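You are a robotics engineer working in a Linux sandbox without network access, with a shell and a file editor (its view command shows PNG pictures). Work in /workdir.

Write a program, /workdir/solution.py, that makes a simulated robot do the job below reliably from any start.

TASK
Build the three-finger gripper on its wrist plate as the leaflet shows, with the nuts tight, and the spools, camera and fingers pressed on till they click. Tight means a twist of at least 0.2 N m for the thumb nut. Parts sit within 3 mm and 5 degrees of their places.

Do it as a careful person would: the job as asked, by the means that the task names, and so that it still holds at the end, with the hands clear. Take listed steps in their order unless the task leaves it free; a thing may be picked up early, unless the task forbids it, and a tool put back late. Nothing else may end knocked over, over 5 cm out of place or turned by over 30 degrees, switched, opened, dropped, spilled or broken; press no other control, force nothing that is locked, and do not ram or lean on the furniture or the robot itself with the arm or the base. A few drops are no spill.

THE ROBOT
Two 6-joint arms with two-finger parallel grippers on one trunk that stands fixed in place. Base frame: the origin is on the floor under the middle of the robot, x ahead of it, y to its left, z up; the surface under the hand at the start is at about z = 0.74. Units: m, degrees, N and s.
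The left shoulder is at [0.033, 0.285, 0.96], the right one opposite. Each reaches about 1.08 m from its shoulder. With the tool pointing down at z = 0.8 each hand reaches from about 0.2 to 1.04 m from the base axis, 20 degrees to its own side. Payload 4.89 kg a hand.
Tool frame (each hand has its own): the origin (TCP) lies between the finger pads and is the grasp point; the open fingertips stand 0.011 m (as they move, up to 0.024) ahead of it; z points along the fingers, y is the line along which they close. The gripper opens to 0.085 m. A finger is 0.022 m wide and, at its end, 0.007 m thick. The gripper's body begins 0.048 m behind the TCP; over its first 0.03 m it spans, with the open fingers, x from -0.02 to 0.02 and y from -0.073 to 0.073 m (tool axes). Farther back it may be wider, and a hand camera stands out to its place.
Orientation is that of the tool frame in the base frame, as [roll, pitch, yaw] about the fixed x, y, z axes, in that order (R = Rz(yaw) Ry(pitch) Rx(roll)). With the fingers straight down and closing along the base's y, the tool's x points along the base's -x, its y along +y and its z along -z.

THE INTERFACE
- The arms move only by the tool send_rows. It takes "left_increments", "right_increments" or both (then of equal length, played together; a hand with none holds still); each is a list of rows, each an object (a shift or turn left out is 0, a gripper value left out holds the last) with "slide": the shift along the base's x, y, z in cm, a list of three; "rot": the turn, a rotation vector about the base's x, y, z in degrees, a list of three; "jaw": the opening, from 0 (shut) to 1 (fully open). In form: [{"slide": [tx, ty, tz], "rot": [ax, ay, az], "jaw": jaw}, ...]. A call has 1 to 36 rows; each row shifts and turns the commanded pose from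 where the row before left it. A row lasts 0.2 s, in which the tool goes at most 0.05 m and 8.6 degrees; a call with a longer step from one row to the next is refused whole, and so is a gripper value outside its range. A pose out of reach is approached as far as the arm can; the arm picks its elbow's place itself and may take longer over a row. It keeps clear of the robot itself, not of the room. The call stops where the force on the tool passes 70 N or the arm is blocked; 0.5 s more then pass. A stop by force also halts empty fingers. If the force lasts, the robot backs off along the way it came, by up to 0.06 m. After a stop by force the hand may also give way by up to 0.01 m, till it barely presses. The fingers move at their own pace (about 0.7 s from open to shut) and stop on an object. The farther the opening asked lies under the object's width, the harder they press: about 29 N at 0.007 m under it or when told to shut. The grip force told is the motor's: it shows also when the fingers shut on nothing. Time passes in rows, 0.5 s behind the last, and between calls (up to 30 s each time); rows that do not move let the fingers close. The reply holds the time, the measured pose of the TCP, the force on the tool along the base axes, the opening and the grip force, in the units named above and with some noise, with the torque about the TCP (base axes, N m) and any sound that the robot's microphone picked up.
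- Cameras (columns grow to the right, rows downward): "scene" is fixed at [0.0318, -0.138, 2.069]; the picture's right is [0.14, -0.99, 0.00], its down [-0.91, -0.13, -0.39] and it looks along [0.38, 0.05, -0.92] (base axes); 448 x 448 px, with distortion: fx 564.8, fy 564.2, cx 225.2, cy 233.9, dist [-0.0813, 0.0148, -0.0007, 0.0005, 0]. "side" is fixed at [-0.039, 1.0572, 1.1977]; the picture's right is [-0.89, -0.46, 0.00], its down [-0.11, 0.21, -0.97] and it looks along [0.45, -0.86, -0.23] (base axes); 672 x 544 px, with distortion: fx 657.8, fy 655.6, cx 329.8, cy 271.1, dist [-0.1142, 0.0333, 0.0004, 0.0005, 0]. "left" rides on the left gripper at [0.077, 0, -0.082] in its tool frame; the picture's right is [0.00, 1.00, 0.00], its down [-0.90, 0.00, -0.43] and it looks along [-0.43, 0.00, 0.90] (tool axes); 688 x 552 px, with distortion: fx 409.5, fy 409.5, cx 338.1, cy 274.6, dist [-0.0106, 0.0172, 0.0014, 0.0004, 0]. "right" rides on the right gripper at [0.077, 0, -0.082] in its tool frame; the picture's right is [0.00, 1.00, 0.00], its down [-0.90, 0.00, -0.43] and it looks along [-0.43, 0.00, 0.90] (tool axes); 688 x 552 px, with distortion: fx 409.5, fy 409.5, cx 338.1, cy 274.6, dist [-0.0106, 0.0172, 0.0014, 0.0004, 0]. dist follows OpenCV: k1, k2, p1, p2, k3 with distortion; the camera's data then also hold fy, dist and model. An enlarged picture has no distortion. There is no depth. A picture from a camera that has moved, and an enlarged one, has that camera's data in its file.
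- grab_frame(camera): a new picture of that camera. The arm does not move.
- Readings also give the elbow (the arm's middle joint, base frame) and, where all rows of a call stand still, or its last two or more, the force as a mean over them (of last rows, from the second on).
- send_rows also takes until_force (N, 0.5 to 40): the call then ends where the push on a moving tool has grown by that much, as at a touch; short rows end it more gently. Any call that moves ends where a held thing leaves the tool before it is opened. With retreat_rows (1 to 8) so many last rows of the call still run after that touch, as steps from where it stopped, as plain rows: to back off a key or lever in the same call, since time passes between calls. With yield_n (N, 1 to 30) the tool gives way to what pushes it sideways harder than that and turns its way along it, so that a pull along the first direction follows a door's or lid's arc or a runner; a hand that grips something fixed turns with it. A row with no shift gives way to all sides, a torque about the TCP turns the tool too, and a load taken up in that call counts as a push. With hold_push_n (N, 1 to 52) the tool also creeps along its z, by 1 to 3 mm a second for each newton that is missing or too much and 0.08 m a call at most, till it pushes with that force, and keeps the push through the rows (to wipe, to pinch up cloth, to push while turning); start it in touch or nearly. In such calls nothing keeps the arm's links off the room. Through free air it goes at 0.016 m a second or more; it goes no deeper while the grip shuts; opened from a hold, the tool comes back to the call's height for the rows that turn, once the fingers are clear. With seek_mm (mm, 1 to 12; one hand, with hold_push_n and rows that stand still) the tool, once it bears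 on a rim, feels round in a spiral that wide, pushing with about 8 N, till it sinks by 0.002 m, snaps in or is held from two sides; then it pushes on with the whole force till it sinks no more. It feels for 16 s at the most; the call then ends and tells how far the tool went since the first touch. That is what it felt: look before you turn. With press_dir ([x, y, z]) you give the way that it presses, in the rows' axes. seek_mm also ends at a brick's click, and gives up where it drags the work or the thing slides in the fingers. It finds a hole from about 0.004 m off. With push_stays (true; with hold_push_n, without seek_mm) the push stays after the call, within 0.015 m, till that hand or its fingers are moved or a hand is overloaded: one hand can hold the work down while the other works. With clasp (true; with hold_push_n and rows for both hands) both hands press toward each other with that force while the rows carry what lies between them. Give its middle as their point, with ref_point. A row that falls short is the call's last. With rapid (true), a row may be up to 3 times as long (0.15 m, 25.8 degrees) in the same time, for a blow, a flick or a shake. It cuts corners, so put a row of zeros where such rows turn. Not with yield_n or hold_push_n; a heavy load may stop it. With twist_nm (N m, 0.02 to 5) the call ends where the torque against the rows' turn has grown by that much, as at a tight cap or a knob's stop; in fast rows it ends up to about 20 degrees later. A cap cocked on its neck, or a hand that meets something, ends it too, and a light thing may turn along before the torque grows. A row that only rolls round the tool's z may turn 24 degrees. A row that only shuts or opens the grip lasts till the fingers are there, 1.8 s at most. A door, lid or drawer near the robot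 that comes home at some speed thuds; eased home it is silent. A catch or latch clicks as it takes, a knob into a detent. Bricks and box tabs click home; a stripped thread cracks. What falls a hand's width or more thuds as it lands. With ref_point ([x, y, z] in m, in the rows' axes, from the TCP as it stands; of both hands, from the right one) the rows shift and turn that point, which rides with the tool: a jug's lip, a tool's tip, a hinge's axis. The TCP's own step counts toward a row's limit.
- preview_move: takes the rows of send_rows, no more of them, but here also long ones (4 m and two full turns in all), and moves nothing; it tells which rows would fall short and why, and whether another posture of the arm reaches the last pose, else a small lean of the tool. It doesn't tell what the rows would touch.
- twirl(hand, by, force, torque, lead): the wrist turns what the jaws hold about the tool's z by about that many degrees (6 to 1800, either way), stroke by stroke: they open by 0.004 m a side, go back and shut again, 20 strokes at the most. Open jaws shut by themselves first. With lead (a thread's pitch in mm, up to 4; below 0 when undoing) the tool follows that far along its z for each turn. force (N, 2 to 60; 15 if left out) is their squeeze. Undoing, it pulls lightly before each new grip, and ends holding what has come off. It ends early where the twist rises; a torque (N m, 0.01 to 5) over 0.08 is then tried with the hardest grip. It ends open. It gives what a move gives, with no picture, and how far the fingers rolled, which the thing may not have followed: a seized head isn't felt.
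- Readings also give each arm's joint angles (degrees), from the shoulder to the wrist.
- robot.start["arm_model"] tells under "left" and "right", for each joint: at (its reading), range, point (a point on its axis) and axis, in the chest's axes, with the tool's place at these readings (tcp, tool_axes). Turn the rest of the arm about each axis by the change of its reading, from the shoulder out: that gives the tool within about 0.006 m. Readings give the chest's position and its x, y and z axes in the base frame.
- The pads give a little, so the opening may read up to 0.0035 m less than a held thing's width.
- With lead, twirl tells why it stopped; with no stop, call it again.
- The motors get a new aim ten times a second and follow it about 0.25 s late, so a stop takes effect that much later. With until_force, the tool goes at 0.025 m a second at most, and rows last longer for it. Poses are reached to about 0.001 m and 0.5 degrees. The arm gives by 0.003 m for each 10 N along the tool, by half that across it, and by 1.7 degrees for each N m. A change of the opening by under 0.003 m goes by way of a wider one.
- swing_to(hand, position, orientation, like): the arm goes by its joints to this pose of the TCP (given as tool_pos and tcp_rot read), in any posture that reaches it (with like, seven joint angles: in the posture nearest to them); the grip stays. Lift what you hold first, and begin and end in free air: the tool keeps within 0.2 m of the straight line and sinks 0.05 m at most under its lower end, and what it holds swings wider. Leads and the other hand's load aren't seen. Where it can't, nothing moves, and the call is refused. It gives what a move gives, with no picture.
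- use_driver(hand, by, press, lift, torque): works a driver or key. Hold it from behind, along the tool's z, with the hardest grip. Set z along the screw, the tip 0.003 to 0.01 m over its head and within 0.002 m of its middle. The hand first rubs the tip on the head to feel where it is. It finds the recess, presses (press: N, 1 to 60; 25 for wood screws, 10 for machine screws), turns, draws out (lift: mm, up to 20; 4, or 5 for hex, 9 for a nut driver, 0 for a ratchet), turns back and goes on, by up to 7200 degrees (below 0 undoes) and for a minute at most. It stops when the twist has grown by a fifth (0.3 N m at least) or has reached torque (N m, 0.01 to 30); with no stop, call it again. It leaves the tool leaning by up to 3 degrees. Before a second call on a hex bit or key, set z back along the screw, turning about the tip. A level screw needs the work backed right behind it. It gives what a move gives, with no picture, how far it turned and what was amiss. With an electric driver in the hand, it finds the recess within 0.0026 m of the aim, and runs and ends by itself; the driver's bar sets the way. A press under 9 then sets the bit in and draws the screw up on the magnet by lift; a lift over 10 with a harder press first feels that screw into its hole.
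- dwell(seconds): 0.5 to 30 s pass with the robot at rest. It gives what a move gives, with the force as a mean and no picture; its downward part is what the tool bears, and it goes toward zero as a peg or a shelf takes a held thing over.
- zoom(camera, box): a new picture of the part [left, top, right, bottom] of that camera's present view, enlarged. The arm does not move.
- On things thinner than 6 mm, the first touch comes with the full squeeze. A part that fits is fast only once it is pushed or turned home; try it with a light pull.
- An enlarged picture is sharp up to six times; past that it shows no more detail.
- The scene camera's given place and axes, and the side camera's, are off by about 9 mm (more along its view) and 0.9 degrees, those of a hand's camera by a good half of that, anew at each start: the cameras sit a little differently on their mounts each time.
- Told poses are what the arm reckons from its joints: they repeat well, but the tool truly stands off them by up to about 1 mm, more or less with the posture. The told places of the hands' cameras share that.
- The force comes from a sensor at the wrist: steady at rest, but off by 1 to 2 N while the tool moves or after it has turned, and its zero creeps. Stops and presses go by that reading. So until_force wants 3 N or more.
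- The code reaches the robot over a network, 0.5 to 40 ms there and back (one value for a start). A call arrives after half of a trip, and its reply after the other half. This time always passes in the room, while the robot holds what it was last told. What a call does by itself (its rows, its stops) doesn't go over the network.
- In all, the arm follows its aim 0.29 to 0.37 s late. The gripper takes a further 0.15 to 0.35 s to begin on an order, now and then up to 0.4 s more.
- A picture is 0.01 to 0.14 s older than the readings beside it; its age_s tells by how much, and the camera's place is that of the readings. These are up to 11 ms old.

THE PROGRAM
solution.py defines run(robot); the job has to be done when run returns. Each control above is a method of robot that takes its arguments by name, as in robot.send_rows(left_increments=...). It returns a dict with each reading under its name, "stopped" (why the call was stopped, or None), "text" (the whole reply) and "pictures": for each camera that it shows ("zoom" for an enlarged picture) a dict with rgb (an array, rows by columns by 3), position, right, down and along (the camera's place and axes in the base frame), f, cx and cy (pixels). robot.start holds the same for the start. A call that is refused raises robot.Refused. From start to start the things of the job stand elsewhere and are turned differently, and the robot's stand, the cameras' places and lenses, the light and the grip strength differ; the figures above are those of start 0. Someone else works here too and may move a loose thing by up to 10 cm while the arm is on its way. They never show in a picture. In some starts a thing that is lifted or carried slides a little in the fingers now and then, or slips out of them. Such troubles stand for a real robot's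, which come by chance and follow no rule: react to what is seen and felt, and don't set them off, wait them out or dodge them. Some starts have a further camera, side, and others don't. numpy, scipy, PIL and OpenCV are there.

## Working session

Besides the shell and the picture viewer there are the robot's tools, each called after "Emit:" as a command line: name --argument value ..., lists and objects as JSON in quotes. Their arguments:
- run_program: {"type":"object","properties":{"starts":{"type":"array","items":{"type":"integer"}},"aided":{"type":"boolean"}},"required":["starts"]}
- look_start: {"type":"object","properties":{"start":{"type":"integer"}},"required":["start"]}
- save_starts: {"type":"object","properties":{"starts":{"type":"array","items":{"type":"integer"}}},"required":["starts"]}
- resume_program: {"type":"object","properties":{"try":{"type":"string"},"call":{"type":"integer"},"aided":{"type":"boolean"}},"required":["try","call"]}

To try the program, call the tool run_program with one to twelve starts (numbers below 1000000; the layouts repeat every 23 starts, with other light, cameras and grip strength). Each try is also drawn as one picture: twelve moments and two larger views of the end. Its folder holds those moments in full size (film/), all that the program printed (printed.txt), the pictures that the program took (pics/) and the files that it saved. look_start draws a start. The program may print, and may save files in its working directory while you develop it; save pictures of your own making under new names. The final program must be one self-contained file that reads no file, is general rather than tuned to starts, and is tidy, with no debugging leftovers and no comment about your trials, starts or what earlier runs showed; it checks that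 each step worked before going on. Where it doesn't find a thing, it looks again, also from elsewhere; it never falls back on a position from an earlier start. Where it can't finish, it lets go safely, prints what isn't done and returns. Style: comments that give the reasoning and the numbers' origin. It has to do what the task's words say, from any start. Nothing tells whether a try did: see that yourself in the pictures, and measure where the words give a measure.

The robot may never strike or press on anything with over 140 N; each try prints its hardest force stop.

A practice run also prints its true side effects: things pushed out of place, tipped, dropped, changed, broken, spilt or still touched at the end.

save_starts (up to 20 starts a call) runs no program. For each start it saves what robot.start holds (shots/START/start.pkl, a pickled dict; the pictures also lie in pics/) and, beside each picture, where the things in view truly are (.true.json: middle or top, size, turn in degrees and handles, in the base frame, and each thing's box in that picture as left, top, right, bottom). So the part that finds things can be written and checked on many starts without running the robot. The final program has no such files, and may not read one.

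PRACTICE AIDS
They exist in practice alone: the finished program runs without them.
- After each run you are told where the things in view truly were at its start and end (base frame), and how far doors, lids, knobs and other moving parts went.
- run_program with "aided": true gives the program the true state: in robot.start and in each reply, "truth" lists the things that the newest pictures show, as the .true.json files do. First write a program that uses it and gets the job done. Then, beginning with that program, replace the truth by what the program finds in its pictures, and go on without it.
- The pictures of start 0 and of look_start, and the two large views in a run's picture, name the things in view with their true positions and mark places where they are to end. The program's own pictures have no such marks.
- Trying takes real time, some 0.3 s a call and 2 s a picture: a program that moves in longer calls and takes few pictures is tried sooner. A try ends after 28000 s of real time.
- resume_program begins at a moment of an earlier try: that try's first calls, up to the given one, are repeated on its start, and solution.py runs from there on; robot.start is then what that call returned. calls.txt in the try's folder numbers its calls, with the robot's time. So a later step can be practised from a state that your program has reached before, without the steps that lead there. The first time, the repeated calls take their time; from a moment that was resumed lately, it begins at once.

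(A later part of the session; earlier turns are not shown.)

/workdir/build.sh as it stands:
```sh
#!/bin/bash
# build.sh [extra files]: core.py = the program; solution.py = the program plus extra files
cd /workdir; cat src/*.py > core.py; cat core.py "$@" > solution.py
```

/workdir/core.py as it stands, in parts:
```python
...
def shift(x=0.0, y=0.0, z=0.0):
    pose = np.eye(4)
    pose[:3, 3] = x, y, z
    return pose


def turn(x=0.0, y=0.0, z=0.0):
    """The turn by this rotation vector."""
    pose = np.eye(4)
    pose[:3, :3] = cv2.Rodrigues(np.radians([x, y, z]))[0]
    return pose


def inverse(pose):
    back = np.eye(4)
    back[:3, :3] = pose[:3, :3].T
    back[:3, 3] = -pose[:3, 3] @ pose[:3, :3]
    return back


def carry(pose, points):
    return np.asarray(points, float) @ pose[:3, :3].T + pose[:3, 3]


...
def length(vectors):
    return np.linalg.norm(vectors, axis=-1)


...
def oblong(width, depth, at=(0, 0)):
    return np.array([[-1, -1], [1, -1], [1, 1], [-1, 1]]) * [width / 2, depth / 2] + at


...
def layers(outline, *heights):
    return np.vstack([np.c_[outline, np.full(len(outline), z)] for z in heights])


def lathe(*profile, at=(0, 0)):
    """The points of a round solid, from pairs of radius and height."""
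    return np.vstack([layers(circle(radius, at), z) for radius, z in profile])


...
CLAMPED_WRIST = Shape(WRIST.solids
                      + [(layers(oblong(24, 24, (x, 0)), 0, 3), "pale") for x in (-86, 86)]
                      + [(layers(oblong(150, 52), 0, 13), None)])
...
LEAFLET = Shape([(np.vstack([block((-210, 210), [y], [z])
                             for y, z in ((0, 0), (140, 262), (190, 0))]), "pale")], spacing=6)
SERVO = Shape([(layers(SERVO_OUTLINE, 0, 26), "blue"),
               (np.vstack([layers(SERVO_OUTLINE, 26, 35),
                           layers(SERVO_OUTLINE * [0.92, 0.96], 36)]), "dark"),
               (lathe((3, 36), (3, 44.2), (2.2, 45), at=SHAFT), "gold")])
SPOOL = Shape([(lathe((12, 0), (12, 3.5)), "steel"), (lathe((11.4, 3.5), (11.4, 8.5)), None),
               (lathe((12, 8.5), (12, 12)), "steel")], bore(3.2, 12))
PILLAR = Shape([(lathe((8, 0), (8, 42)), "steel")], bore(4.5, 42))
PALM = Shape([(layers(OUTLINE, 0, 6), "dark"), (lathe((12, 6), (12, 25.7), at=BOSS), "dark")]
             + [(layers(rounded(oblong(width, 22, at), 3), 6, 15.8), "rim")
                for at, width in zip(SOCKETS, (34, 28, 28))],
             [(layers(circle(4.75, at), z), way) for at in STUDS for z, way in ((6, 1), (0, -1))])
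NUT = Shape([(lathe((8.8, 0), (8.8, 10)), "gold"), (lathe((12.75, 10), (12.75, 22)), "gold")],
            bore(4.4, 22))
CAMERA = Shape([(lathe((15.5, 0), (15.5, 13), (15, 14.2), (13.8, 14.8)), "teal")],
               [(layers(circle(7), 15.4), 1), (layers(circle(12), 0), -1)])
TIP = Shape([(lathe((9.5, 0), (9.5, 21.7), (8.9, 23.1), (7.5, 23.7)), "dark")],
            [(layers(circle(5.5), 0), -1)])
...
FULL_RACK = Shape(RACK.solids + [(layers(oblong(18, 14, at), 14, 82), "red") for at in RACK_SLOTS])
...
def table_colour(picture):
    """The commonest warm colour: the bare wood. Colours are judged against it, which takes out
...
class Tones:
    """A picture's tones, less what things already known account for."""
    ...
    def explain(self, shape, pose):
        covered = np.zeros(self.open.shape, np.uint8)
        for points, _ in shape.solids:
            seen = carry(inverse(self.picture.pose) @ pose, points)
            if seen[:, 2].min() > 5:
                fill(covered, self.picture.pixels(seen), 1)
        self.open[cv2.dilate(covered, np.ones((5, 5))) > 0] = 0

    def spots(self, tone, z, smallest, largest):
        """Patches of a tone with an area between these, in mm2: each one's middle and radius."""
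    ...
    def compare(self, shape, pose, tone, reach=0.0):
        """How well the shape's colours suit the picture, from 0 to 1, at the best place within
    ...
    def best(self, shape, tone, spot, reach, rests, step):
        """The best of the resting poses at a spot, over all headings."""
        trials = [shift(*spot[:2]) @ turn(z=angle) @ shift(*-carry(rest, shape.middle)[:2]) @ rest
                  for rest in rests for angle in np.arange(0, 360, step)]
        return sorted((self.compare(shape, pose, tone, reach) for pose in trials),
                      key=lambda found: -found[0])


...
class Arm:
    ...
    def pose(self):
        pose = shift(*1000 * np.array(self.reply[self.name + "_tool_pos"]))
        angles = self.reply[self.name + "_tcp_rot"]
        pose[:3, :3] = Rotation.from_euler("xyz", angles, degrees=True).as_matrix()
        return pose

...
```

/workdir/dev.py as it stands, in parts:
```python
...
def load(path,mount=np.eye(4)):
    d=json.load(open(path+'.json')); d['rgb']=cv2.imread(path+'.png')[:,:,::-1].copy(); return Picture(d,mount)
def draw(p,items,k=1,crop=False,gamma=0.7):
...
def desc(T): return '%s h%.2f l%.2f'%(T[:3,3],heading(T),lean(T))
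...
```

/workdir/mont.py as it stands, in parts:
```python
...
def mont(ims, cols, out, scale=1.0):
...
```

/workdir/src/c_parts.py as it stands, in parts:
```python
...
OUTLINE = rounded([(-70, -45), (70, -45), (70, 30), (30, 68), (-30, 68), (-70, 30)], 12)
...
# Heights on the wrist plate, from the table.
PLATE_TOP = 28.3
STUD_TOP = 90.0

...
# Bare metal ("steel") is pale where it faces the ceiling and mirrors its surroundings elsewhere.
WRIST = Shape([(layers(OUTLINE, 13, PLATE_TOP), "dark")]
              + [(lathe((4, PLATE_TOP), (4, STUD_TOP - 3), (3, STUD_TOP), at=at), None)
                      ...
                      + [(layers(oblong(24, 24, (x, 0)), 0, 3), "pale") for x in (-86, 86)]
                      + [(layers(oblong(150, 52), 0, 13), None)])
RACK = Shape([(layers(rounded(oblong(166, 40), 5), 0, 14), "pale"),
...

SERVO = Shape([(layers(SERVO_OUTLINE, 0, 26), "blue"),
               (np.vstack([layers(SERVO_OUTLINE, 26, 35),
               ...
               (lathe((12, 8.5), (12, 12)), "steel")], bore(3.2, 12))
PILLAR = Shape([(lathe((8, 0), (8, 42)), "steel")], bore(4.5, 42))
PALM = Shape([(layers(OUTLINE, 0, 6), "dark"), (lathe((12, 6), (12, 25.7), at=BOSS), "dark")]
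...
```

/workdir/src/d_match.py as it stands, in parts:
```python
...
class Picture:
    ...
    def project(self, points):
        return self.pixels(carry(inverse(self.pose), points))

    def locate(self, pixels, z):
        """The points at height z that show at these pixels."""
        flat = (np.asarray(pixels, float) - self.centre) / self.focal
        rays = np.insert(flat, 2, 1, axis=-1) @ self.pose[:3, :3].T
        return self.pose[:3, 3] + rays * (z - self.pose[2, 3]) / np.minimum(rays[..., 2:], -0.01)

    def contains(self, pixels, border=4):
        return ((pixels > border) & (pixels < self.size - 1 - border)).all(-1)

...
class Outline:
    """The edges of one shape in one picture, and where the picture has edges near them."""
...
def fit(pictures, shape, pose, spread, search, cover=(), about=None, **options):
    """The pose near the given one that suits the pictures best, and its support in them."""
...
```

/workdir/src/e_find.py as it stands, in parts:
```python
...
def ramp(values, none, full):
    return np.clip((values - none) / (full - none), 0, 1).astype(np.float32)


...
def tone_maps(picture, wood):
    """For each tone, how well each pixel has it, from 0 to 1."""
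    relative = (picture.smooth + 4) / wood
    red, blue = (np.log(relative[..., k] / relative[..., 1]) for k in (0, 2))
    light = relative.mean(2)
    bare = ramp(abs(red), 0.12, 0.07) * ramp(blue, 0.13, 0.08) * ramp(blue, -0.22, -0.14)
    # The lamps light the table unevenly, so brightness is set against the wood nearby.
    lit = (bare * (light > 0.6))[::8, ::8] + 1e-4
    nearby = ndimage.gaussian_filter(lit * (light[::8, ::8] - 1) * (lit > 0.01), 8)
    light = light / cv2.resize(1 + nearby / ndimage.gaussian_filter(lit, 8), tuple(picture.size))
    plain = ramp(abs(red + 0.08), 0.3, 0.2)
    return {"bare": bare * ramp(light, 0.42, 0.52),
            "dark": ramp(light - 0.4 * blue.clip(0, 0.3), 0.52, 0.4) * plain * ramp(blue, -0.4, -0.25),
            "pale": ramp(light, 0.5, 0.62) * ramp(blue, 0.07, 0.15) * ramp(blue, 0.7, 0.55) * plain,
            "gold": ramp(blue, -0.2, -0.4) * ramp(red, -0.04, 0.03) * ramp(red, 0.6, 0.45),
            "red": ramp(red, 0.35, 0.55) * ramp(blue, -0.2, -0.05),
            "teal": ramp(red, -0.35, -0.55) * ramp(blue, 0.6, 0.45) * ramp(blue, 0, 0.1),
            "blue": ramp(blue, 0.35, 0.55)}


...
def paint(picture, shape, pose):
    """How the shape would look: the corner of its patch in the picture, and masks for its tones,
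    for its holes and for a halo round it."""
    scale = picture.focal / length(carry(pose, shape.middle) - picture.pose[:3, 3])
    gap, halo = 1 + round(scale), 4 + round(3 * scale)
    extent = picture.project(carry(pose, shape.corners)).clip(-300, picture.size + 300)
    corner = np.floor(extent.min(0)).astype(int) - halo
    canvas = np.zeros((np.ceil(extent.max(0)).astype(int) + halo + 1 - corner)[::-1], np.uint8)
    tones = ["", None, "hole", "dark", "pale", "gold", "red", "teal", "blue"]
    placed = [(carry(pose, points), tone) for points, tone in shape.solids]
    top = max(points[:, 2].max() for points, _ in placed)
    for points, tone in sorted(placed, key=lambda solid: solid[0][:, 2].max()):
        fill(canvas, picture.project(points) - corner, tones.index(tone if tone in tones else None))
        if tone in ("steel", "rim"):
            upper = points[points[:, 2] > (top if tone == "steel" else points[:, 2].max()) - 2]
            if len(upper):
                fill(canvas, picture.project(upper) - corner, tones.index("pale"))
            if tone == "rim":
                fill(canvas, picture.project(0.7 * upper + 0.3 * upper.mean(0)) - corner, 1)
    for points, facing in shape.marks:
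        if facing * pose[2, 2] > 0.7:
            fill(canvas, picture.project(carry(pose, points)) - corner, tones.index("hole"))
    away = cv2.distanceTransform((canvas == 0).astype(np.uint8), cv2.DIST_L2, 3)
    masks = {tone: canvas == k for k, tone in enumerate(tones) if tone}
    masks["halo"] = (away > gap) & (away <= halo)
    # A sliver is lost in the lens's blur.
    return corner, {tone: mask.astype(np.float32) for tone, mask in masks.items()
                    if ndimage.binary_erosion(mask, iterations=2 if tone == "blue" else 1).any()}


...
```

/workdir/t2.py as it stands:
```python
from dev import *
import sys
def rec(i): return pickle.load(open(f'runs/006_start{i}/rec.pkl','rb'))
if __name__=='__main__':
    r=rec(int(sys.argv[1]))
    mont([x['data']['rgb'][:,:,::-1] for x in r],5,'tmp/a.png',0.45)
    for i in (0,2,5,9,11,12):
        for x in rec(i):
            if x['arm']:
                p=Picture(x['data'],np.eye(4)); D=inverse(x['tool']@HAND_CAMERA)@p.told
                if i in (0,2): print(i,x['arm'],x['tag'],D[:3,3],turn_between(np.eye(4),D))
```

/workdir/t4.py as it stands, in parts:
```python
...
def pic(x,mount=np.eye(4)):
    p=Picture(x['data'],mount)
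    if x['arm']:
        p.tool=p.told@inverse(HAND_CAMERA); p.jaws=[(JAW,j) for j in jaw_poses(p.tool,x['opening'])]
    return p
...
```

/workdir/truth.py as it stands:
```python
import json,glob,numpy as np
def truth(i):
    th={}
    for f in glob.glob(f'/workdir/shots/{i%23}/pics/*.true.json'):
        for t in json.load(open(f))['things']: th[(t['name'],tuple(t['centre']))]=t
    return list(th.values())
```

```bash
cd /workdir && cat > t8.py <<'EOF'
from t4 import *
from truth import truth
cal=pickle.load(open('tmp/cal.pkl','rb'))
KINDS=dict(palm=(PALM,'dark',5000,22000,10),servo=(SERVO,'dark',450,2200,15),nut=(NUT,'gold',250,1100,360),camera=(CAMERA,'teal',300,1400,360),spool=(SPOOL,'pale',250,800,360),pillar=(PILLAR,'pale',80,900,360),tip=(TIP,'dark',180,800,360))
ims=[]
for i in (0,2,5,9,11,12):
    r=rec(i); p=pic(r[0]); t=Tones(p,table_colour(p)); s,W0=t.best(CLAMPED_WRIST,'dark',p.locate(p.size/2,760),350,[shift(z=740)],10)[0]
    t.explain(CLAMPED_WRIST,W0)
    s,R0=t.best(FULL_RACK,'red',p.locate(p.size/2,760),350,[shift(z=740)],10)[0]
    s,L0=max((t.compare(LEAFLET,W0@shift(0,220,0)@turn(z=a),'pale',160) for a in range(-20,21,5)),key=lambda f:f[0])
    L0,su=fit([p],LEAFLET,L0,[20,20,0,0,0,5],0,reaches=(20,12,8,5,3))
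    W=cal[i,'right'][1]; d=shift(*(W-W0)[:2,3]); R0,L0=d@R0,d@L0
    print(i,'leaflet %.2f %.2f'%(s,su),desc(inverse(W)@L0),'rack',desc(inverse(W)@R0))
    tr=truth(i); seen=set()
    for x in r:
        if x['tag']!='survey': continue
        p=pic(x,cal[i,x['arm']][0]); t=Tones(p,table_colour(p)); items=[(CLAMPED_WRIST,W),(FULL_RACK,R0),(LEAFLET,L0)]
        for it in items: t.explain(*it)
        for name,(sh,tone,a,b,step) in KINDS.items():
            for spot,rad in list(t.spots(tone,740+sh.height*.7,a,b)):
                s,T=t.best(sh,tone,spot,0.3*rad+8,[shift(z=740)],step)[0]
                if s<.3: continue
                T,su=fit([p],sh,T,[3,3,0,0,0,8*(step<360)],0,reaches=(4,2.5,1.5,1))
                s2=t.compare(sh,T,tone)[0]
                k=min(range(len(tr)),key=lambda k:length(1000*np.array(tr[k]['centre'][:2])-T[:2,3])); e=T[:2,3]-1000*np.array(tr[k]['centre'][:2])
                good=name=='camera' or name in tr[k]['name'] and length(e)<(12 if name=='palm' else 4)
                ok=s2*su>.35
                if not good or s2*su<.55: print('   ',name,'%.2f %.2f %.2f'%(s,s2,su),e,tr[k]['name'],'GOOD' if good else '','taken' if ok else '',p.project(T[:3,3]).round())
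                if ok: t.explain(sh,T); items.append((sh,T))
                if ok and good: seen.add(k)
        if i==int(sys.argv[1]): ims.append(draw(p,items))
    print('  missing',[(t['name'],t['centre']) for k,t in enumerate(tr) if k not in seen])
mont(ims,3,'tmp/a.png',.8)
EOF
time python3 t8.py 9
```

```text
0 leaflet 0.78 0.61 [ -2.36 228.39   0.04] h0.91 l0.04 rack [ 183.07 -121.15    0.12] h0.09 l0.04
    spool 0.73 0.65 0.30 [  3.35 -23.03] spacer pillar   [  8. 192.]
    spool 0.73 0.73 0.66 [-0.87 -0.62] tendon spool GOOD taken [296. 393.]
    spool 0.70 0.71 0.61 [-0.92 -0.75] tendon spool GOOD taken [300. 512.]
    pillar 0.87 0.87 0.53 [-0.56  0.38] spacer pillar GOOD taken [ 40. 186.]
    tip 0.43 0.43 0.29 [ 81.65 225.1 ] servo motor   [643. 431.]
    servo 0.41 0.39 0.27 [11.18  6.21] servo motor   [129.  -0.]
    spool 0.76 0.67 0.25 [  7.33 -15.04] spacer pillar   [ 96. 197.]
    pillar 0.95 0.95 0.58 [ 0.08 -0.08] spacer pillar GOOD taken [115. 186.]
    tip 0.79 0.75 0.81 [13.44  2.27] servo motor  taken [123.   4.]
    tip 0.37 0.36 0.32 [ 54.53 155.44] servo motor   [641.  43.]
    tip 0.55 0.55 0.51 [129.84 184.61] servo motor   [658. 170.]
    palm 0.70 0.74 0.74 [ 3.45 10.15] palm plate GOOD taken [479. 419.]
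    palm 0.57 0.56 0.22 [  77.66 -360.03] palm plate   [ 63. 489.]
    nut 0.57 0.57 0.32 [11.38 10.12] thumb nut   [541. 294.]
    spool 0.55 0.55 0.37 [  38.09 -391.3 ] palm plate   [ 17. 453.]
    pillar 0.60 0.55 0.35 [  24.58 -369.26] palm plate   [ 38. 440.]
    spool 0.61 0.58 0.38 [ 110.47 -333.  ] palm plate   [ 26. 239.]
    pillar 0.61 0.49 0.52 [  97.32 -314.66] palm plate   [ 46. 221.]
    palm 0.57 0.56 0.15 [36.47  2.16] palm plate   [  4. 127.]
    nut 0.54 0.54 0.88 [ 1.12 -0.33] thumb nut GOOD taken [161.  84.]
    spool 0.71 0.66 0.33 [7.06 8.33] spacer pillar   [563. 191.]
    pillar 0.69 0.67 0.33 [  8.18 -55.59] thumb nut   [78. 97.]
    tip 0.69 0.67 0.92 [13.53  3.21] servo motor  taken [623.  -3.]
    tip 0.74 0.72 0.33 [ 8.19 46.88] palm plate   [61. 78.]
    servo 0.35 0.36 0.48 [-9.74 -3.48] finger tip   [404. 515.]
    nut 0.56 0.56 0.26 [13.13 -9.61] thumb nut   [210. 291.]
    nut 0.60 0.58 0.27 [ 10.86 -13.96] thumb nut   [ 72. 294.]
    spool 0.73 0.67 0.43 [4.32 4.06] spacer pillar   [482. 189.]
    spool 0.75 0.73 0.31 [16.6  19.26] spacer pillar   [638. 375.]
    spool 0.78 0.78 0.60 [ 0.92 -1.02] tendon spool GOOD taken [663. 391.]
    spool 0.73 0.73 0.64 [ 0.83 -1.48] tendon spool GOOD taken [319. 457.]
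    pillar 0.57 0.48 0.33 [-29.31 -15.48] tendon spool   [618. 483.]
  missing [('thumb nut', [0.554, -0.235, 0.751])]
2 leaflet 0.76 0.79 [100.83 186.6    1.25] h-7.48 l0.06 rack [ 180.91 -116.43    0.94] h-0.15 l0.06
    servo 0.65 0.65 0.47 [2.22 4.75] servo motor   [ 21. 282.]
    servo 0.34 0.24 0.41 [-9.46 -1.93] finger tip   [414. 511.]
    spool 0.82 0.79 0.60 [ 1.26 -0.08] tendon spool GOOD taken [ 15. 158.]
    spool 0.73 0.63 0.29 [  5.39 -15.2 ] spacer pillar   [104. 219.]
    spool 0.73 0.73 0.60 [0.14 1.96] tendon spool GOOD taken [ 21. 462.]
    pillar 0.64 0.64 0.32 [ 1.86 11.18] servo motor   [ 30. 281.]
    tip 0.34 0.33 0.35 [-109.47   99.76] finger tip   [547. 415.]
    spool 0.72 0.64 0.43 [-5.25  1.6 ] spacer pillar   [370.  35.]
    pillar 0.56 0.50 0.47 [-19.32 165.22] spacer pillar   [649.   9.]
    pillar 0.56 0.53 0.16 [ 215.47 -132.  ] servo motor   [192. 517.]
    tip 0.37 0.36 0.40 [-34.11 115.69] finger tip   [619. 176.]
    palm 0.50 0.51 0.24 [  32.58 -254.51] thumb nut   [ 58. 494.]
    nut 0.55 0.55 0.78 [-0.74  0.86] thumb nut GOOD taken [541. 129.]
    spool 0.52 0.53 0.43 [  33.7 -284.8] thumb nut   [ 23. 495.]
    pillar 0.46 0.35 0.27 [34.94 -7.17] thumb nut   [521. 187.]
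    pillar 0.59 0.54 0.32 [   4.59 -264.03] thumb nut   [ 38. 468.]
    palm 0.68 0.73 0.57 [10.    5.38] palm plate GOOD taken [599.  40.]
    servo 0.37 0.31 0.46 [  46.23 -215.52] thumb nut   [ 30. 200.]
    spool 0.41 0.37 0.36 [88.73 69.08] thumb nut   [452. 262.]
    spool 0.63 0.60 0.31 [  75.67 -234.26] thumb nut   [ 13. 245.]
    pillar 0.46 0.43 0.44 [79.8  85.45] thumb nut   [477. 249.]
    pillar 0.61 0.47 0.46 [  73.92 -211.09] thumb nut   [ 46. 242.]
    palm 0.60 0.61 0.25 [15.28 15.17] palm plate   [60. 48.]
    spool 0.66 0.61 0.36 [246.68 -92.33] servo motor   [566. 543.]
    pillar 0.67 0.66 0.33 [43.   24.09] palm plate   [ 84. 100.]
    pillar 0.61 0.41 0.24 [ 218.31 -104.21] servo motor   [558. 519.]
    tip 0.68 0.63 0.39 [40.17 20.97] palm plate   [78. 94.]
    nut 0.69 0.56 0.63 [ 0.37 -6.62] thumb nut   [  6. 129.]
    nut 0.58 0.58 0.33 [12.19 -7.37] thumb nut   [253. 303.]
    spool 0.71 0.65 0.27 [ 1.79 15.77] spacer pillar   [590. 214.]
    spool 0.80 0.79 0.56 [-2.22  1.45] tendon spool GOOD taken [377. 461.]
  missing [('thumb nut', [0.44, -0.25, 0.751])]
5 leaflet 0.77 0.75 [ 10.56 220.95   0.51] h0.77 l0.02 rack [ 183.34 -113.98    0.47] h0.07 l0.02
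    servo 0.74 0.73 0.71 [-0.51 -1.64] servo motor GOOD taken [ 63. 261.]
    spool 0.76 0.73 0.58 [ 1.57 -0.58] tendon spool GOOD taken [ 86. 442.]
    spool 0.80 0.80 0.69 [-0.26 -0.9 ] tendon spool GOOD taken [399. 451.]
    spool 0.74 0.73 0.64 [-0.14  0.05] tendon spool GOOD taken [173. 523.]
    tip 0.34 0.33 0.32 [ -5.26 184.19] finger tip   [639. 402.]
    tip 0.36 0.36 0.32 [ -1.84 136.81] finger tip   [580. 405.]
    spool 0.69 0.66 0.57 [ 0.17 -1.09] tendon spool GOOD taken [  3. 100.]
    spool 0.73 0.64 0.47 [ 3.92 -6.43] spacer pillar   [287. 166.]
    spool 0.48 0.44 0.28 [82.64 -3.24] spacer pillar   [ 48. 340.]
    pillar 0.57 0.51 0.27 [66.49 14.22] spacer pillar   [ 66. 321.]
    nut 0.54 0.54 0.75 [ 1.08 -0.06] thumb nut GOOD taken [395. 245.]
    spool 0.46 0.45 0.33 [-14.03 128.39] thumb nut   [581. 226.]
    pillar 0.54 0.50 0.31 [-22.27 116.05] thumb nut   [566. 214.]
    pillar 0.69 0.67 0.38 [ -63.55 -204.48] thumb nut   [ 42. 476.]
    palm 0.69 0.71 0.72 [11.17  3.5 ] palm plate GOOD taken [567.  48.]
    palm 0.47 0.49 0.18 [ -14.66 -161.39] thumb nut   [ 32. 234.]
    nut 0.58 0.57 0.29 [ 7.74 14.14] thumb nut   [619. 263.]
    nut 0.54 0.55 0.28 [ 9.51 -8.25] thumb nut   [251. 271.]
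    spool 0.58 0.58 0.39 [  17.27 -146.38] thumb nut   [ 63. 278.]
    spool 0.47 0.44 0.21 [214.77 -53.01] thumb nut   [487. 492.]
    pillar 0.61 0.59 0.41 [   3.21 -126.95] thumb nut   [ 85. 260.]
    pillar 0.62 0.49 0.37 [ 56.09 -24.86] thumb nut   [552. 325.]
    pillar 0.58 0.56 0.17 [195.6  -66.71] thumb nut   [474. 474.]
    palm 0.58 0.56 0.17 [13.21 20.7 ] palm plate   [54. 43.]
    nut 0.57 0.56 0.30 [  6.7 -13.8] thumb nut   [119. 253.]
    spool 0.70 0.63 0.26 [4.87 7.63] spacer pillar   [460. 245.]
    pillar 0.67 0.65 0.37 [43.87 22.8 ] palm plate   [68. 99.]
    tip 0.66 0.63 0.39 [42.58 16.35] palm plate   [58. 97.]
    nut 0.67 0.55 0.48 [10.74 -5.88] thumb nut   [176. 532.]
    spool 0.49 0.49 0.29 [-15.82 141.75] thumb nut   [124. 215.]
    spool 0.79 0.76 0.43 [0.03 0.04] tendon spool GOOD  [438. 445.]
    spool 0.70 0.68 0.40 [25.18 23.94] spacer pillar   [666. 504.]
    spool 0.69 0.66 0.56 [1.46 0.16] tendon spool GOOD taken [496. 527.]
    pillar 0.57 0.52 0.29 [-22.42 150.59] thumb nut   [135. 206.]
    pillar 0.74 0.70 0.28 [-22.03  -3.71] tendon spool   [436. 423.]
    pillar 0.94 0.94 0.57 [-0.45 -1.1 ] spacer pillar GOOD taken [645. 481.]
  missing [('thumb nut', [0.706, -0.413, 0.751])]
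9 leaflet 0.76 0.79 [ 81.73 205.28   1.1 ] h0.33 l0.01 rack [ 186.27 -116.63    1.06] h-0.02 l0.01
    servo 0.37 0.36 0.23 [ 3.75 66.88] palm plate   [ 23. 499.]
    spool 0.80 0.80 0.65 [0.11 0.44] tendon spool GOOD taken [277. 455.]
    spool 0.75 0.61 0.35 [ -0.1  -13.12] spacer pillar   [159. 143.]
    palm 0.68 0.68 0.27 [1.08 5.85] palm plate GOOD  [649. 499.]
    servo 0.31 0.29 0.44 [-99.03 -37.87] servo motor   [597. -21.]
    nut 0.61 0.59 0.34 [11.15 10.73] thumb nut   [603. 342.]
    nut 0.56 0.57 0.28 [12.23 -5.93] thumb nut   [263. 344.]
    spool 0.76 0.74 0.40 [-16.34 -28.98] palm plate   [615. 483.]
    spool 0.54 0.54 0.45 [ 172.27 -231.23] thumb nut   [ 23. 506.]
    pillar 0.51 0.53 0.36 [42.56 11.5 ] servo motor   [625. 223.]
    pillar 0.72 0.70 0.33 [-43.89 -57.26] palm plate   [589. 457.]
    pillar 0.61 0.60 0.43 [-32.44  11.3 ] palm plate   [665. 468.]
    pillar 0.61 0.49 0.38 [ 139.89 -209.77] thumb nut   [ 38. 477.]
    pillar 0.70 0.70 0.57 [ 13.8  -19.34] palm plate  taken [618. 510.]
    tip 0.69 0.68 0.38 [-34.51 -40.3 ] palm plate   [607. 466.]
    servo 0.37 0.26 0.24 [ 182.88 -162.75] thumb nut   [ 33. 227.]
    nut 0.55 0.55 0.27 [ 9.18 10.38] thumb nut   [463. 280.]
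    spool 0.62 0.61 0.28 [ 212.46 -180.19] thumb nut   [ 19. 268.]
    spool 0.49 0.46 0.36 [ 50.64 -12.96] thumb nut   [427. 332.]
    pillar 0.63 0.58 0.43 [ 211.74 -159.42] thumb nut   [ 47. 267.]
    pillar 0.58 0.55 0.33 [ 35.37 -18.44] thumb nut   [421. 313.]
    palm 0.63 0.63 0.20 [ 17.79 -10.01] palm plate   [244. 220.]
    spool 0.71 0.64 0.34 [ 0.15 18.33] spacer pillar   [649. 153.]
    spool 0.69 0.67 0.36 [-18.59 -38.89] palm plate   [197. 164.]
    spool 0.67 0.66 0.44 [-12.59  39.14] palm plate   [313. 175.]
    spool 0.70 0.67 0.40 [44.03  0.93] palm plate   [262. 257.]
    spool 0.47 0.44 0.37 [51.11 30.95] thumb nut   [ 53. 329.]
    pillar 0.69 0.69 0.30 [-23.87 -22.83] palm plate   [220. 156.]
    pillar 0.67 0.65 0.45 [-18.78  43.48] palm plate   [320. 165.]
    pillar 0.70 0.69 0.33 [36.99  7.66] palm plate   [270. 247.]
    pillar 0.57 0.55 0.37 [35.07 45.06] thumb nut   [ 67. 309.]
    tip 0.58 0.52 0.46 [-21.89 -32.68] palm plate   [206. 159.]
    tip 0.67 0.65 0.49 [-17.31  36.51] palm plate   [309. 167.]
    tip 0.67 0.67 0.35 [38.27 -3.29] palm plate   [255. 249.]
    palm 0.68 0.67 0.22 [ 17.98 -10.55] palm plate   [264. 511.]
    servo 0.39 0.25 0.00 [-64.08 -26.83] spacer pillar   [445. -26.]
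    nut 0.59 0.57 0.28 [ 10.64 -11.14] thumb nut   [148. 337.]
    spool 0.44 0.43 0.53 [-93.71  60.09] servo motor   [204. -15.]
    spool 0.71 0.63 0.32 [-4.76  7.22] spacer pillar   [490.  88.]
    spool 0.71 0.62 0.37 [ 0.25 -4.85] spacer pillar   [303. 169.]
    spool 0.79 0.79 0.65 [-0.66 -0.3 ] tendon spool GOOD taken [613. 456.]
    spool 0.75 0.73 0.41 [-17.63 -39.49] palm plate   [229. 479.]
    spool 0.62 0.55 0.41 [ 46.8  -10.69] palm plate   [266. 535.]
    pillar 0.51 0.51 0.23 [-93.88 -49.27] spacer pillar   [225.   3.]
    pillar 0.72 0.71 0.36 [-44.24 -33.03] palm plate   [234. 454.]
    pillar 0.79 0.72 0.45 [-38.88  33.  ] palm plate   [311. 459.]
    pillar 0.69 0.68 0.40 [12.67 -5.66] palm plate   [269. 506.]
    tip 0.46 0.45 0.47 [-55.2   -8.49] spacer pillar   [474.  -7.]
    tip 0.60 0.54 0.40 [27.3 -2.4] palm plate   [274. 519.]
  missing [('palm plate', [0.665, -0.144, 0.753]), ('thumb nut', [0.505, -0.47, 0.751])]
11 leaflet 0.77 0.57 [ 24.37 225.03   1.17] h5.44 l0.01 rack [ 190.17 -114.49    1.14] h179.96 l0.01
    servo 0.39 0.38 0.00 [-169.75  -58.99] finger tip   [312. -28.]
    nut 0.67 0.68 0.29 [ 9.56 -7.83] thumb nut   [ 41. 487.]
    spool 0.80 0.80 0.64 [-0.3  -0.26] tendon spool GOOD taken [ 91. 290.]
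    spool 0.76 0.58 0.30 [ 11.11 -10.73] spacer pillar   [217. 291.]
    pillar 0.58 0.51 0.38 [-173.84  -51.76] spacer pillar   [119.   5.]
    pillar 0.64 0.52 0.35 [-8.73 23.55] tendon spool   [ 28. 266.]
    pillar 0.93 0.92 0.57 [-1.99  0.4 ] spacer pillar GOOD taken [263. 450.]
    tip 0.40 0.40 0.39 [-52.79 118.82] finger tip   [570. 174.]
    tip 0.41 0.41 0.47 [-15.36 148.97] finger tip   [601. 228.]
    servo 0.40 0.40 0.64 [1.8  1.46] servo motor GOOD  [203.  60.]
    servo 0.40 0.40 0.82 [0.4  0.56] servo motor GOOD  [333. 224.]
    spool 0.79 0.70 0.38 [-0.43 -5.81] spacer pillar   [228. 147.]
    spool 0.75 0.65 0.32 [  8.55 -14.01] spacer pillar   [135. 268.]
    spool 0.80 0.79 0.64 [0.68 0.65] tendon spool GOOD taken [389. 330.]
    pillar 0.52 0.47 0.34 [19.77 -4.54] servo motor   [197.  91.]
    pillar 0.62 0.62 0.35 [-15.71   8.33] servo motor   [344. 201.]
    palm 0.65 0.65 0.19 [6.75 3.21] palm plate GOOD  [389. 470.]
    servo 0.39 0.30 0.00 [-95.3  -53.94] thumb nut   [529. -25.]
    nut 0.56 0.56 0.25 [ 1.44 14.12] thumb nut   [609. 151.]
    nut 0.57 0.55 0.29 [15.51  1.29] thumb nut   [357. 351.]
    spool 0.47 0.47 0.29 [ 49.48 -20.24] thumb nut   [546. 224.]
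    spool 0.75 0.74 0.51 [-31.98  13.65] palm plate  taken [403. 432.]
    spool 0.72 0.70 0.49 [ 14.06 -42.46] palm plate   [337. 476.]
    spool 0.76 0.73 0.58 [40.34 21.59] palm plate  taken [408. 500.]
    spool 0.63 0.60 0.42 [  48.56 -305.67] palm plate   [ 45. 508.]
    pillar 0.54 0.48 0.24 [ 43.98 -34.5 ] thumb nut   [527. 216.]
    pillar 0.71 0.68 0.37 [-10.43 -43.81] palm plate   [335. 453.]
    pillar 0.64 0.57 0.29 [  18.92 -286.16] palm plate   [ 59. 481.]
    tip 0.62 0.61 0.38 [ -9.25 -48.01] palm plate   [330. 454.]
    palm 0.68 0.80 0.78 [  0.74 -12.13] palm plate  taken [381. 150.]
    palm 0.48 0.49 0.19 [  68.73 -260.63] palm plate   [ 30. 252.]
    spool 0.58 0.58 0.36 [ 101.24 -243.75] palm plate   [ 63. 295.]
    pillar 0.61 0.59 0.28 [  81.38 -226.72] palm plate   [ 81. 269.]
    pillar 0.61 0.61 0.21 [296.78  76.83] palm plate   [471. 505.]
    servo 0.57 0.54 0.34 [ 2.98 -8.29] servo motor   [663.  58.]
    spool 0.72 0.65 0.29 [ 8.3  16.11] spacer pillar   [579. 272.]
    palm 0.60 0.57 0.25 [0.17 7.41] palm plate GOOD  [ 13. 463.]
    servo 0.39 0.32 0.00 [-78.51  97.74] servo motor   [478. -34.]
    nut 0.56 0.55 0.20 [  3.79 -15.92] thumb nut   [ 69. 154.]
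    nut 0.59 0.57 0.74 [-0.31 -0.34] thumb nut GOOD taken [371. 488.]
    spool 0.46 0.45 0.53 [-68.27 165.88] servo motor   [591. -13.]
    spool 0.45 0.45 0.25 [51.02 24.96] thumb nut   [142. 225.]
    spool 0.73 0.69 0.33 [ 7.27 17.77] spacer pillar   [650. 290.]
    spool 0.78 0.74 0.43 [40.41 16.96] palm plate   [ 36. 500.]
    pillar 0.56 0.50 0.33 [-81.79  46.18] thumb nut   [142.   1.]
    pillar 0.55 0.48 0.27 [-59.41 157.75] servo motor   [575.   4.]
    pillar 0.53 0.49 0.33 [43.63 -3.07] thumb nut   [100. 215.]
    pillar 0.71 0.65 0.38 [  9.07 -40.85] finger tip   [247. 224.]
    pillar 0.75 0.75 0.24 [-52.75  34.56] palm plate   [ 29. 410.]
    pillar 0.85 0.85 0.60 [-1.64 -1.19] spacer pillar GOOD taken [601. 459.]
    pillar 0.70 0.65 0.30 [12.06 41.95] palm plate   [ 56. 474.]
    tip 0.46 0.43 0.76 [-66.72  78.52] servo motor   [444. -10.]
    tip 0.61 0.59 0.36 [26.22 28.63] palm plate   [ 45. 487.]
  missing [('palm plate', [0.53, -0.455, 0.753]), ('thumb nut', [0.408, -0.482, 0.751]), ('thumb nut', [0.276, -0.329, 0.751])]
12 leaflet 0.77 0.58 [108.47 225.9    0.97] h4.72 l0.04 rack [ 182.25 -118.24    0.86] h0.01 l0.04
    spool 0.63 0.55 0.43 [8.3  3.55] tendon spool   [ 50. 477.]
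    pillar 0.58 0.57 0.33 [-28.12  21.95] tendon spool   [ 61. 442.]
    tip 0.45 0.45 0.37 [ 34.36 209.95] finger tip   [596. 381.]
    pillar 0.62 0.41 0.45 [-0.88  2.91] spacer pillar GOOD  [ 34. 116.]
    tip 0.41 0.42 0.39 [ 87.49 215.83] finger tip   [671.  88.]
    tip 0.63 0.63 0.45 [ 92.27 155.45] finger tip   [572.  97.]
    palm 0.66 0.66 0.25 [-1.14 -6.69] palm plate GOOD  [584. 457.]
    palm 0.55 0.56 0.29 [ 164.58 -377.52] thumb nut   [ 62. 490.]
    servo 0.43 0.42 0.83 [0.79 0.36] servo motor GOOD  [550. 108.]
    nut 0.59 0.57 0.31 [12.31 10.79] thumb nut   [523. 337.]
    spool 0.74 0.63 0.25 [14.29 17.61] spacer pillar   [601. 321.]
    spool 0.78 0.74 0.46 [-27.49 -16.72] palm plate   [579. 431.]
    spool 0.79 0.73 0.45 [12.81 43.84] palm plate   [640. 471.]
    spool 0.55 0.54 0.29 [ 149.56 -398.68] thumb nut   [ 35. 477.]
    pillar 0.63 0.62 0.37 [ -9.7  -16.97] servo motor   [526.  89.]
    pillar 0.63 0.63 0.37 [ -9.73 -16.93] servo motor   [526.  89.]
    pillar 0.71 0.69 0.32 [-50.71 -31.22] palm plate   [567. 406.]
    pillar 0.71 0.67 0.31 [-14.09  23.47] palm plate   [623. 444.]
    pillar 0.62 0.55 0.35 [ 132.87 -365.01] thumb nut   [ 69. 461.]
    tip 0.59 0.59 0.28 [-7.45 45.88] palm plate   [648. 451.]
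    palm 0.65 0.64 0.26 [ 14.27 -17.7 ] palm plate   [641. 151.]
    palm 0.48 0.48 0.19 [ 186.71 -341.59] thumb nut   [ 40. 221.]
    spool 0.70 0.69 0.29 [-32.91 -17.33] palm plate   [660.  71.]
    spool 0.70 0.67 0.38 [ 31.91 -26.09] palm plate   [623. 179.]
    spool 0.59 0.59 0.36 [ 216.65 -330.39] thumb nut   [ 65. 263.]
    spool 0.69 0.46 0.44 [ 365.3  -515.17] palm plate   [ 24. 545.]
    pillar 0.72 0.71 0.31 [-36.66 -37.63] palm plate   [629.  64.]
    pillar 0.67 0.67 0.37 [ 38.03 -32.56] palm plate   [611. 189.]
    pillar 0.60 0.58 0.39 [ 204.07 -312.45] thumb nut   [ 86. 246.]
    pillar 0.59 0.49 0.16 [ 320.72 -497.53] palm plate   [ 31. 508.]
    tip 0.59 0.60 0.40 [-35.54 -12.04] palm plate   [670.  66.]
    tip 0.66 0.63 0.40 [ 38.9 -27.1] palm plate   [619. 190.]
    spool 0.72 0.64 0.25 [ 1.43 10.86] spacer pillar   [513. 186.]
    palm 0.66 0.72 0.72 [ 9.97 -6.34] palm plate GOOD taken [203. 462.]
    servo 0.55 0.55 0.84 [ 1.34 -0.18] servo motor GOOD taken [553. 170.]
    servo 0.34 0.22 0.48 [-9.54 -0.57] finger tip   [388. 511.]
    nut 0.58 0.58 0.76 [0.44 0.22] thumb nut GOOD taken [214.  81.]
    nut 0.56 0.56 0.26 [11.82 -9.65] thumb nut   [199. 310.]
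    nut 0.61 0.51 0.46 [ 5.35 -6.95] thumb nut   [ 70. 323.]
    camera 0.56 0.58 0.89 [-61.41 -13.11] spacer pillar GOOD taken [692. 223.]
    spool 0.73 0.65 0.29 [ 13.12 -16.29] spacer pillar   [121. 313.]
    spool 0.64 0.63 0.67 [ 0.76 -0.37] tendon spool GOOD taken [386. 475.]
    pillar 0.93 0.91 0.59 [-1.19 -0.67] spacer pillar GOOD taken [457. 458.]
    tip 0.45 0.42 0.68 [-10.    -2.06] servo motor   [562. 460.]
  missing [('thumb nut', [0.665, -0.271, 0.751])]
real	0m42.798s
user	0m43.694s
sys	0m0.620s
```

```bash
cd /workdir && cat > t9.py <<'EOF'
from t4 import *
from truth import truth
cal=pickle.load(open('tmp/cal.pkl','rb'))
def tonepic(t):
    m=t.maps; cols=dict(bare=(60,60,60),dark=(160,0,160),pale=(255,255,255),gold=(0,220,255),red=(0,0,255),teal=(200,200,0),blue=(255,60,0))
    return sum(m[k][...,None]*np.array(c) for k,c in cols.items()).clip(0,255).astype(np.uint8)
if __name__=='__main__':
  ims=[]
  for i in (0,2,5,9,11,12):
    r=rec(i); tr=truth(i)
    for name in ('nut','palm','servo','spool','pillar','tip'):
        best=None
        for x in r:
            if x['tag']!='survey': continue
            p=pic(x,cal[i,x['arm']][0])
            for t in tr:
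                if name in t['name']:
                    u=p.project(1000*np.array(t['centre'])); d=length(u-[344,250])
                    if best is None or d<best[0]: best=d,p,u
        d,p,u=best; t=Tones(p,table_colour(p)); h=120 if name=='palm' else 45
        for im in (p.rgb.astype(np.uint8)[:,:,::-1],tonepic(t)): ims.append(cv2.resize(cv2.getRectSubPix(np.ascontiguousarray(im),(2*h,2*h),tuple(u)),(128,128)))
  mont(ims,12,'tmp/a.png')
EOF
python3 t9.py
```

```text
(no output)
```

View /workdir/tmp/a.png

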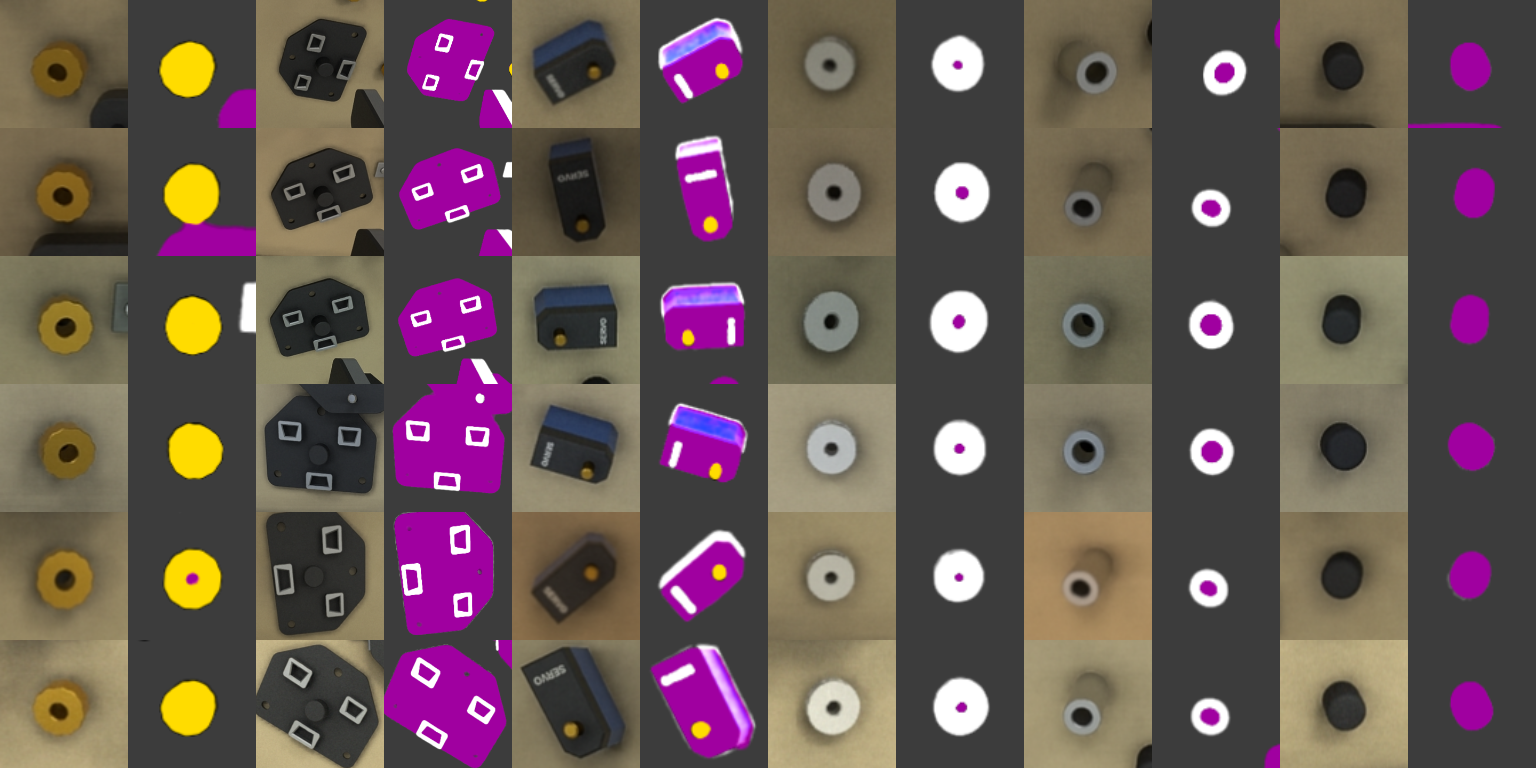

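```bash
cd /workdir && python3 - <<'EOF'
s=open('src/c_parts.py').read()
s=s.replace("PLATE_TOP = 28.3\nSTUD_TOP = 90.0","PLATE_TOP = 27.3\nSTUD_TOP = 89.0").replace("layers(OUTLINE, 13, PLATE_TOP)","layers(OUTLINE, 12, PLATE_TOP)").replace("oblong(150, 52), 0, 13)","oblong(150, 52), 0, 12)")
s=s.replace('0, 26), "blue")','0, 26), "any")').replace("lathe((8, 0), (8, 42))","lathe((9, 0), (9, 42))")
open('src/c_parts.py','w').write(s)
s=open('src/e_find.py').read()
s=s.replace('''    return {"bare": bare * ramp(light, 0.42, 0.52),''','''    return {"any": 1 - bare * ramp(light, 0.42, 0.52),''')
s=s.replace(''' * ramp(blue, 0, 0.1),
            "blue": ramp(blue, 0.35, 0.55)}''',''' * ramp(blue, 0, 0.1)}''')
s=s.replace('"red", "teal", "blue"]','"red", "teal", "any"]')
s=s.replace("        if facing * pose[2, 2] > 0.7:","        if facing * pose[2, 2] > 0.7 and shape.solids[0][1] == \"steel\":")
s=s.replace('''binary_erosion(mask, iterations=2 if tone == "blue" else 1)''','binary_erosion(mask)')
open('src/e_find.py','w').write(s)
s=open('t8.py').read()
s=s.replace("if not good or s2*su<.55: print","sh_=Outline(p,sh,T).share\n                if sh_<.75 or not p.contains(p.project(carry(T,sh.corners)),3).all(): continue\n                stat.setdefault((name,good),[]).append((s2,su,s2*su))\n                if (not good and s2*su>.35) or (good and s2*su<.45): print").replace("(12 if name","(14 if name")
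s=s.replace("ims=[]\n","ims=[];stat={}\n").replace("W=cal[i,'right'][1];","W=shift(z=1)@cal[i,'right'][1];")+"for k,v in sorted(stat.items()): print(k,len(v),np.min(v,0),np.median(v,0),np.max(v,0))\n"
open('t8.py','w').write(s)
EOF
./build.sh exp1.py; time python3 t8.py 9 | grep -v leaflet
```

```text
    spool 0.70 0.71 0.61 [-0.92 -0.75] tendon spool GOOD taken [300. 512.]
    pillar 0.68 0.67 0.54 [ 37.32 -29.67] palm plate  taken [454. 126.]
  missing []
    spool 0.80 0.79 0.56 [-2.22  1.45] tendon spool GOOD taken [377. 461.]
  missing []
    spool 0.76 0.73 0.58 [ 1.57 -0.58] tendon spool GOOD taken [ 86. 442.]
    tip 0.71 0.70 0.51 [42.3  16.43] palm plate  taken [578. 105.]
    spool 0.79 0.76 0.43 [0.03 0.04] tendon spool GOOD  [438. 445.]
  missing []
  missing []
  missing []
    spool 0.64 0.63 0.67 [ 0.76 -0.37] tendon spool GOOD taken [386. 475.]
  missing []
('camera', True) 8 [0.76 0.9  0.72] [0.81 0.95 0.76] [0.82 0.99 0.8 ]
('nut', np.True_) 28 [0.83 0.74 0.61] [0.94 0.88 0.83] [0.97 0.95 0.9 ]
('palm', np.True_) 10 [0.95 0.72 0.69] [0.96 0.78 0.76] [0.98 0.81 0.78]
('pillar', False) 42 [0.31 0.17 0.05] [0.66 0.34 0.22] [0.76 0.54 0.36]
('pillar', np.True_) 32 [0.83 0.55 0.51] [0.93 0.75 0.69] [0.96 0.85 0.78]
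('servo', np.True_) 31 [0.8  0.82 0.71] [0.87 0.91 0.78] [0.89 0.96 0.85]
('spool', False) 44 [0.37 0.21 0.1 ] [0.64 0.34 0.21] [0.74 0.47 0.34]
('spool', np.True_) 31 [0.63 0.43 0.33] [0.86 0.68 0.57] [0.93 0.98 0.9 ]
('tip', False) 23 [0.33 0.28 0.1 ] [0.59 0.37 0.19] [0.72 0.51 0.36]
('tip', np.True_) 27 [0.86 0.91 0.79] [0.92 1.   0.92] [0.95 1.   0.95]
real	0m40.825s
user	0m41.420s
sys	0m0.679s
```

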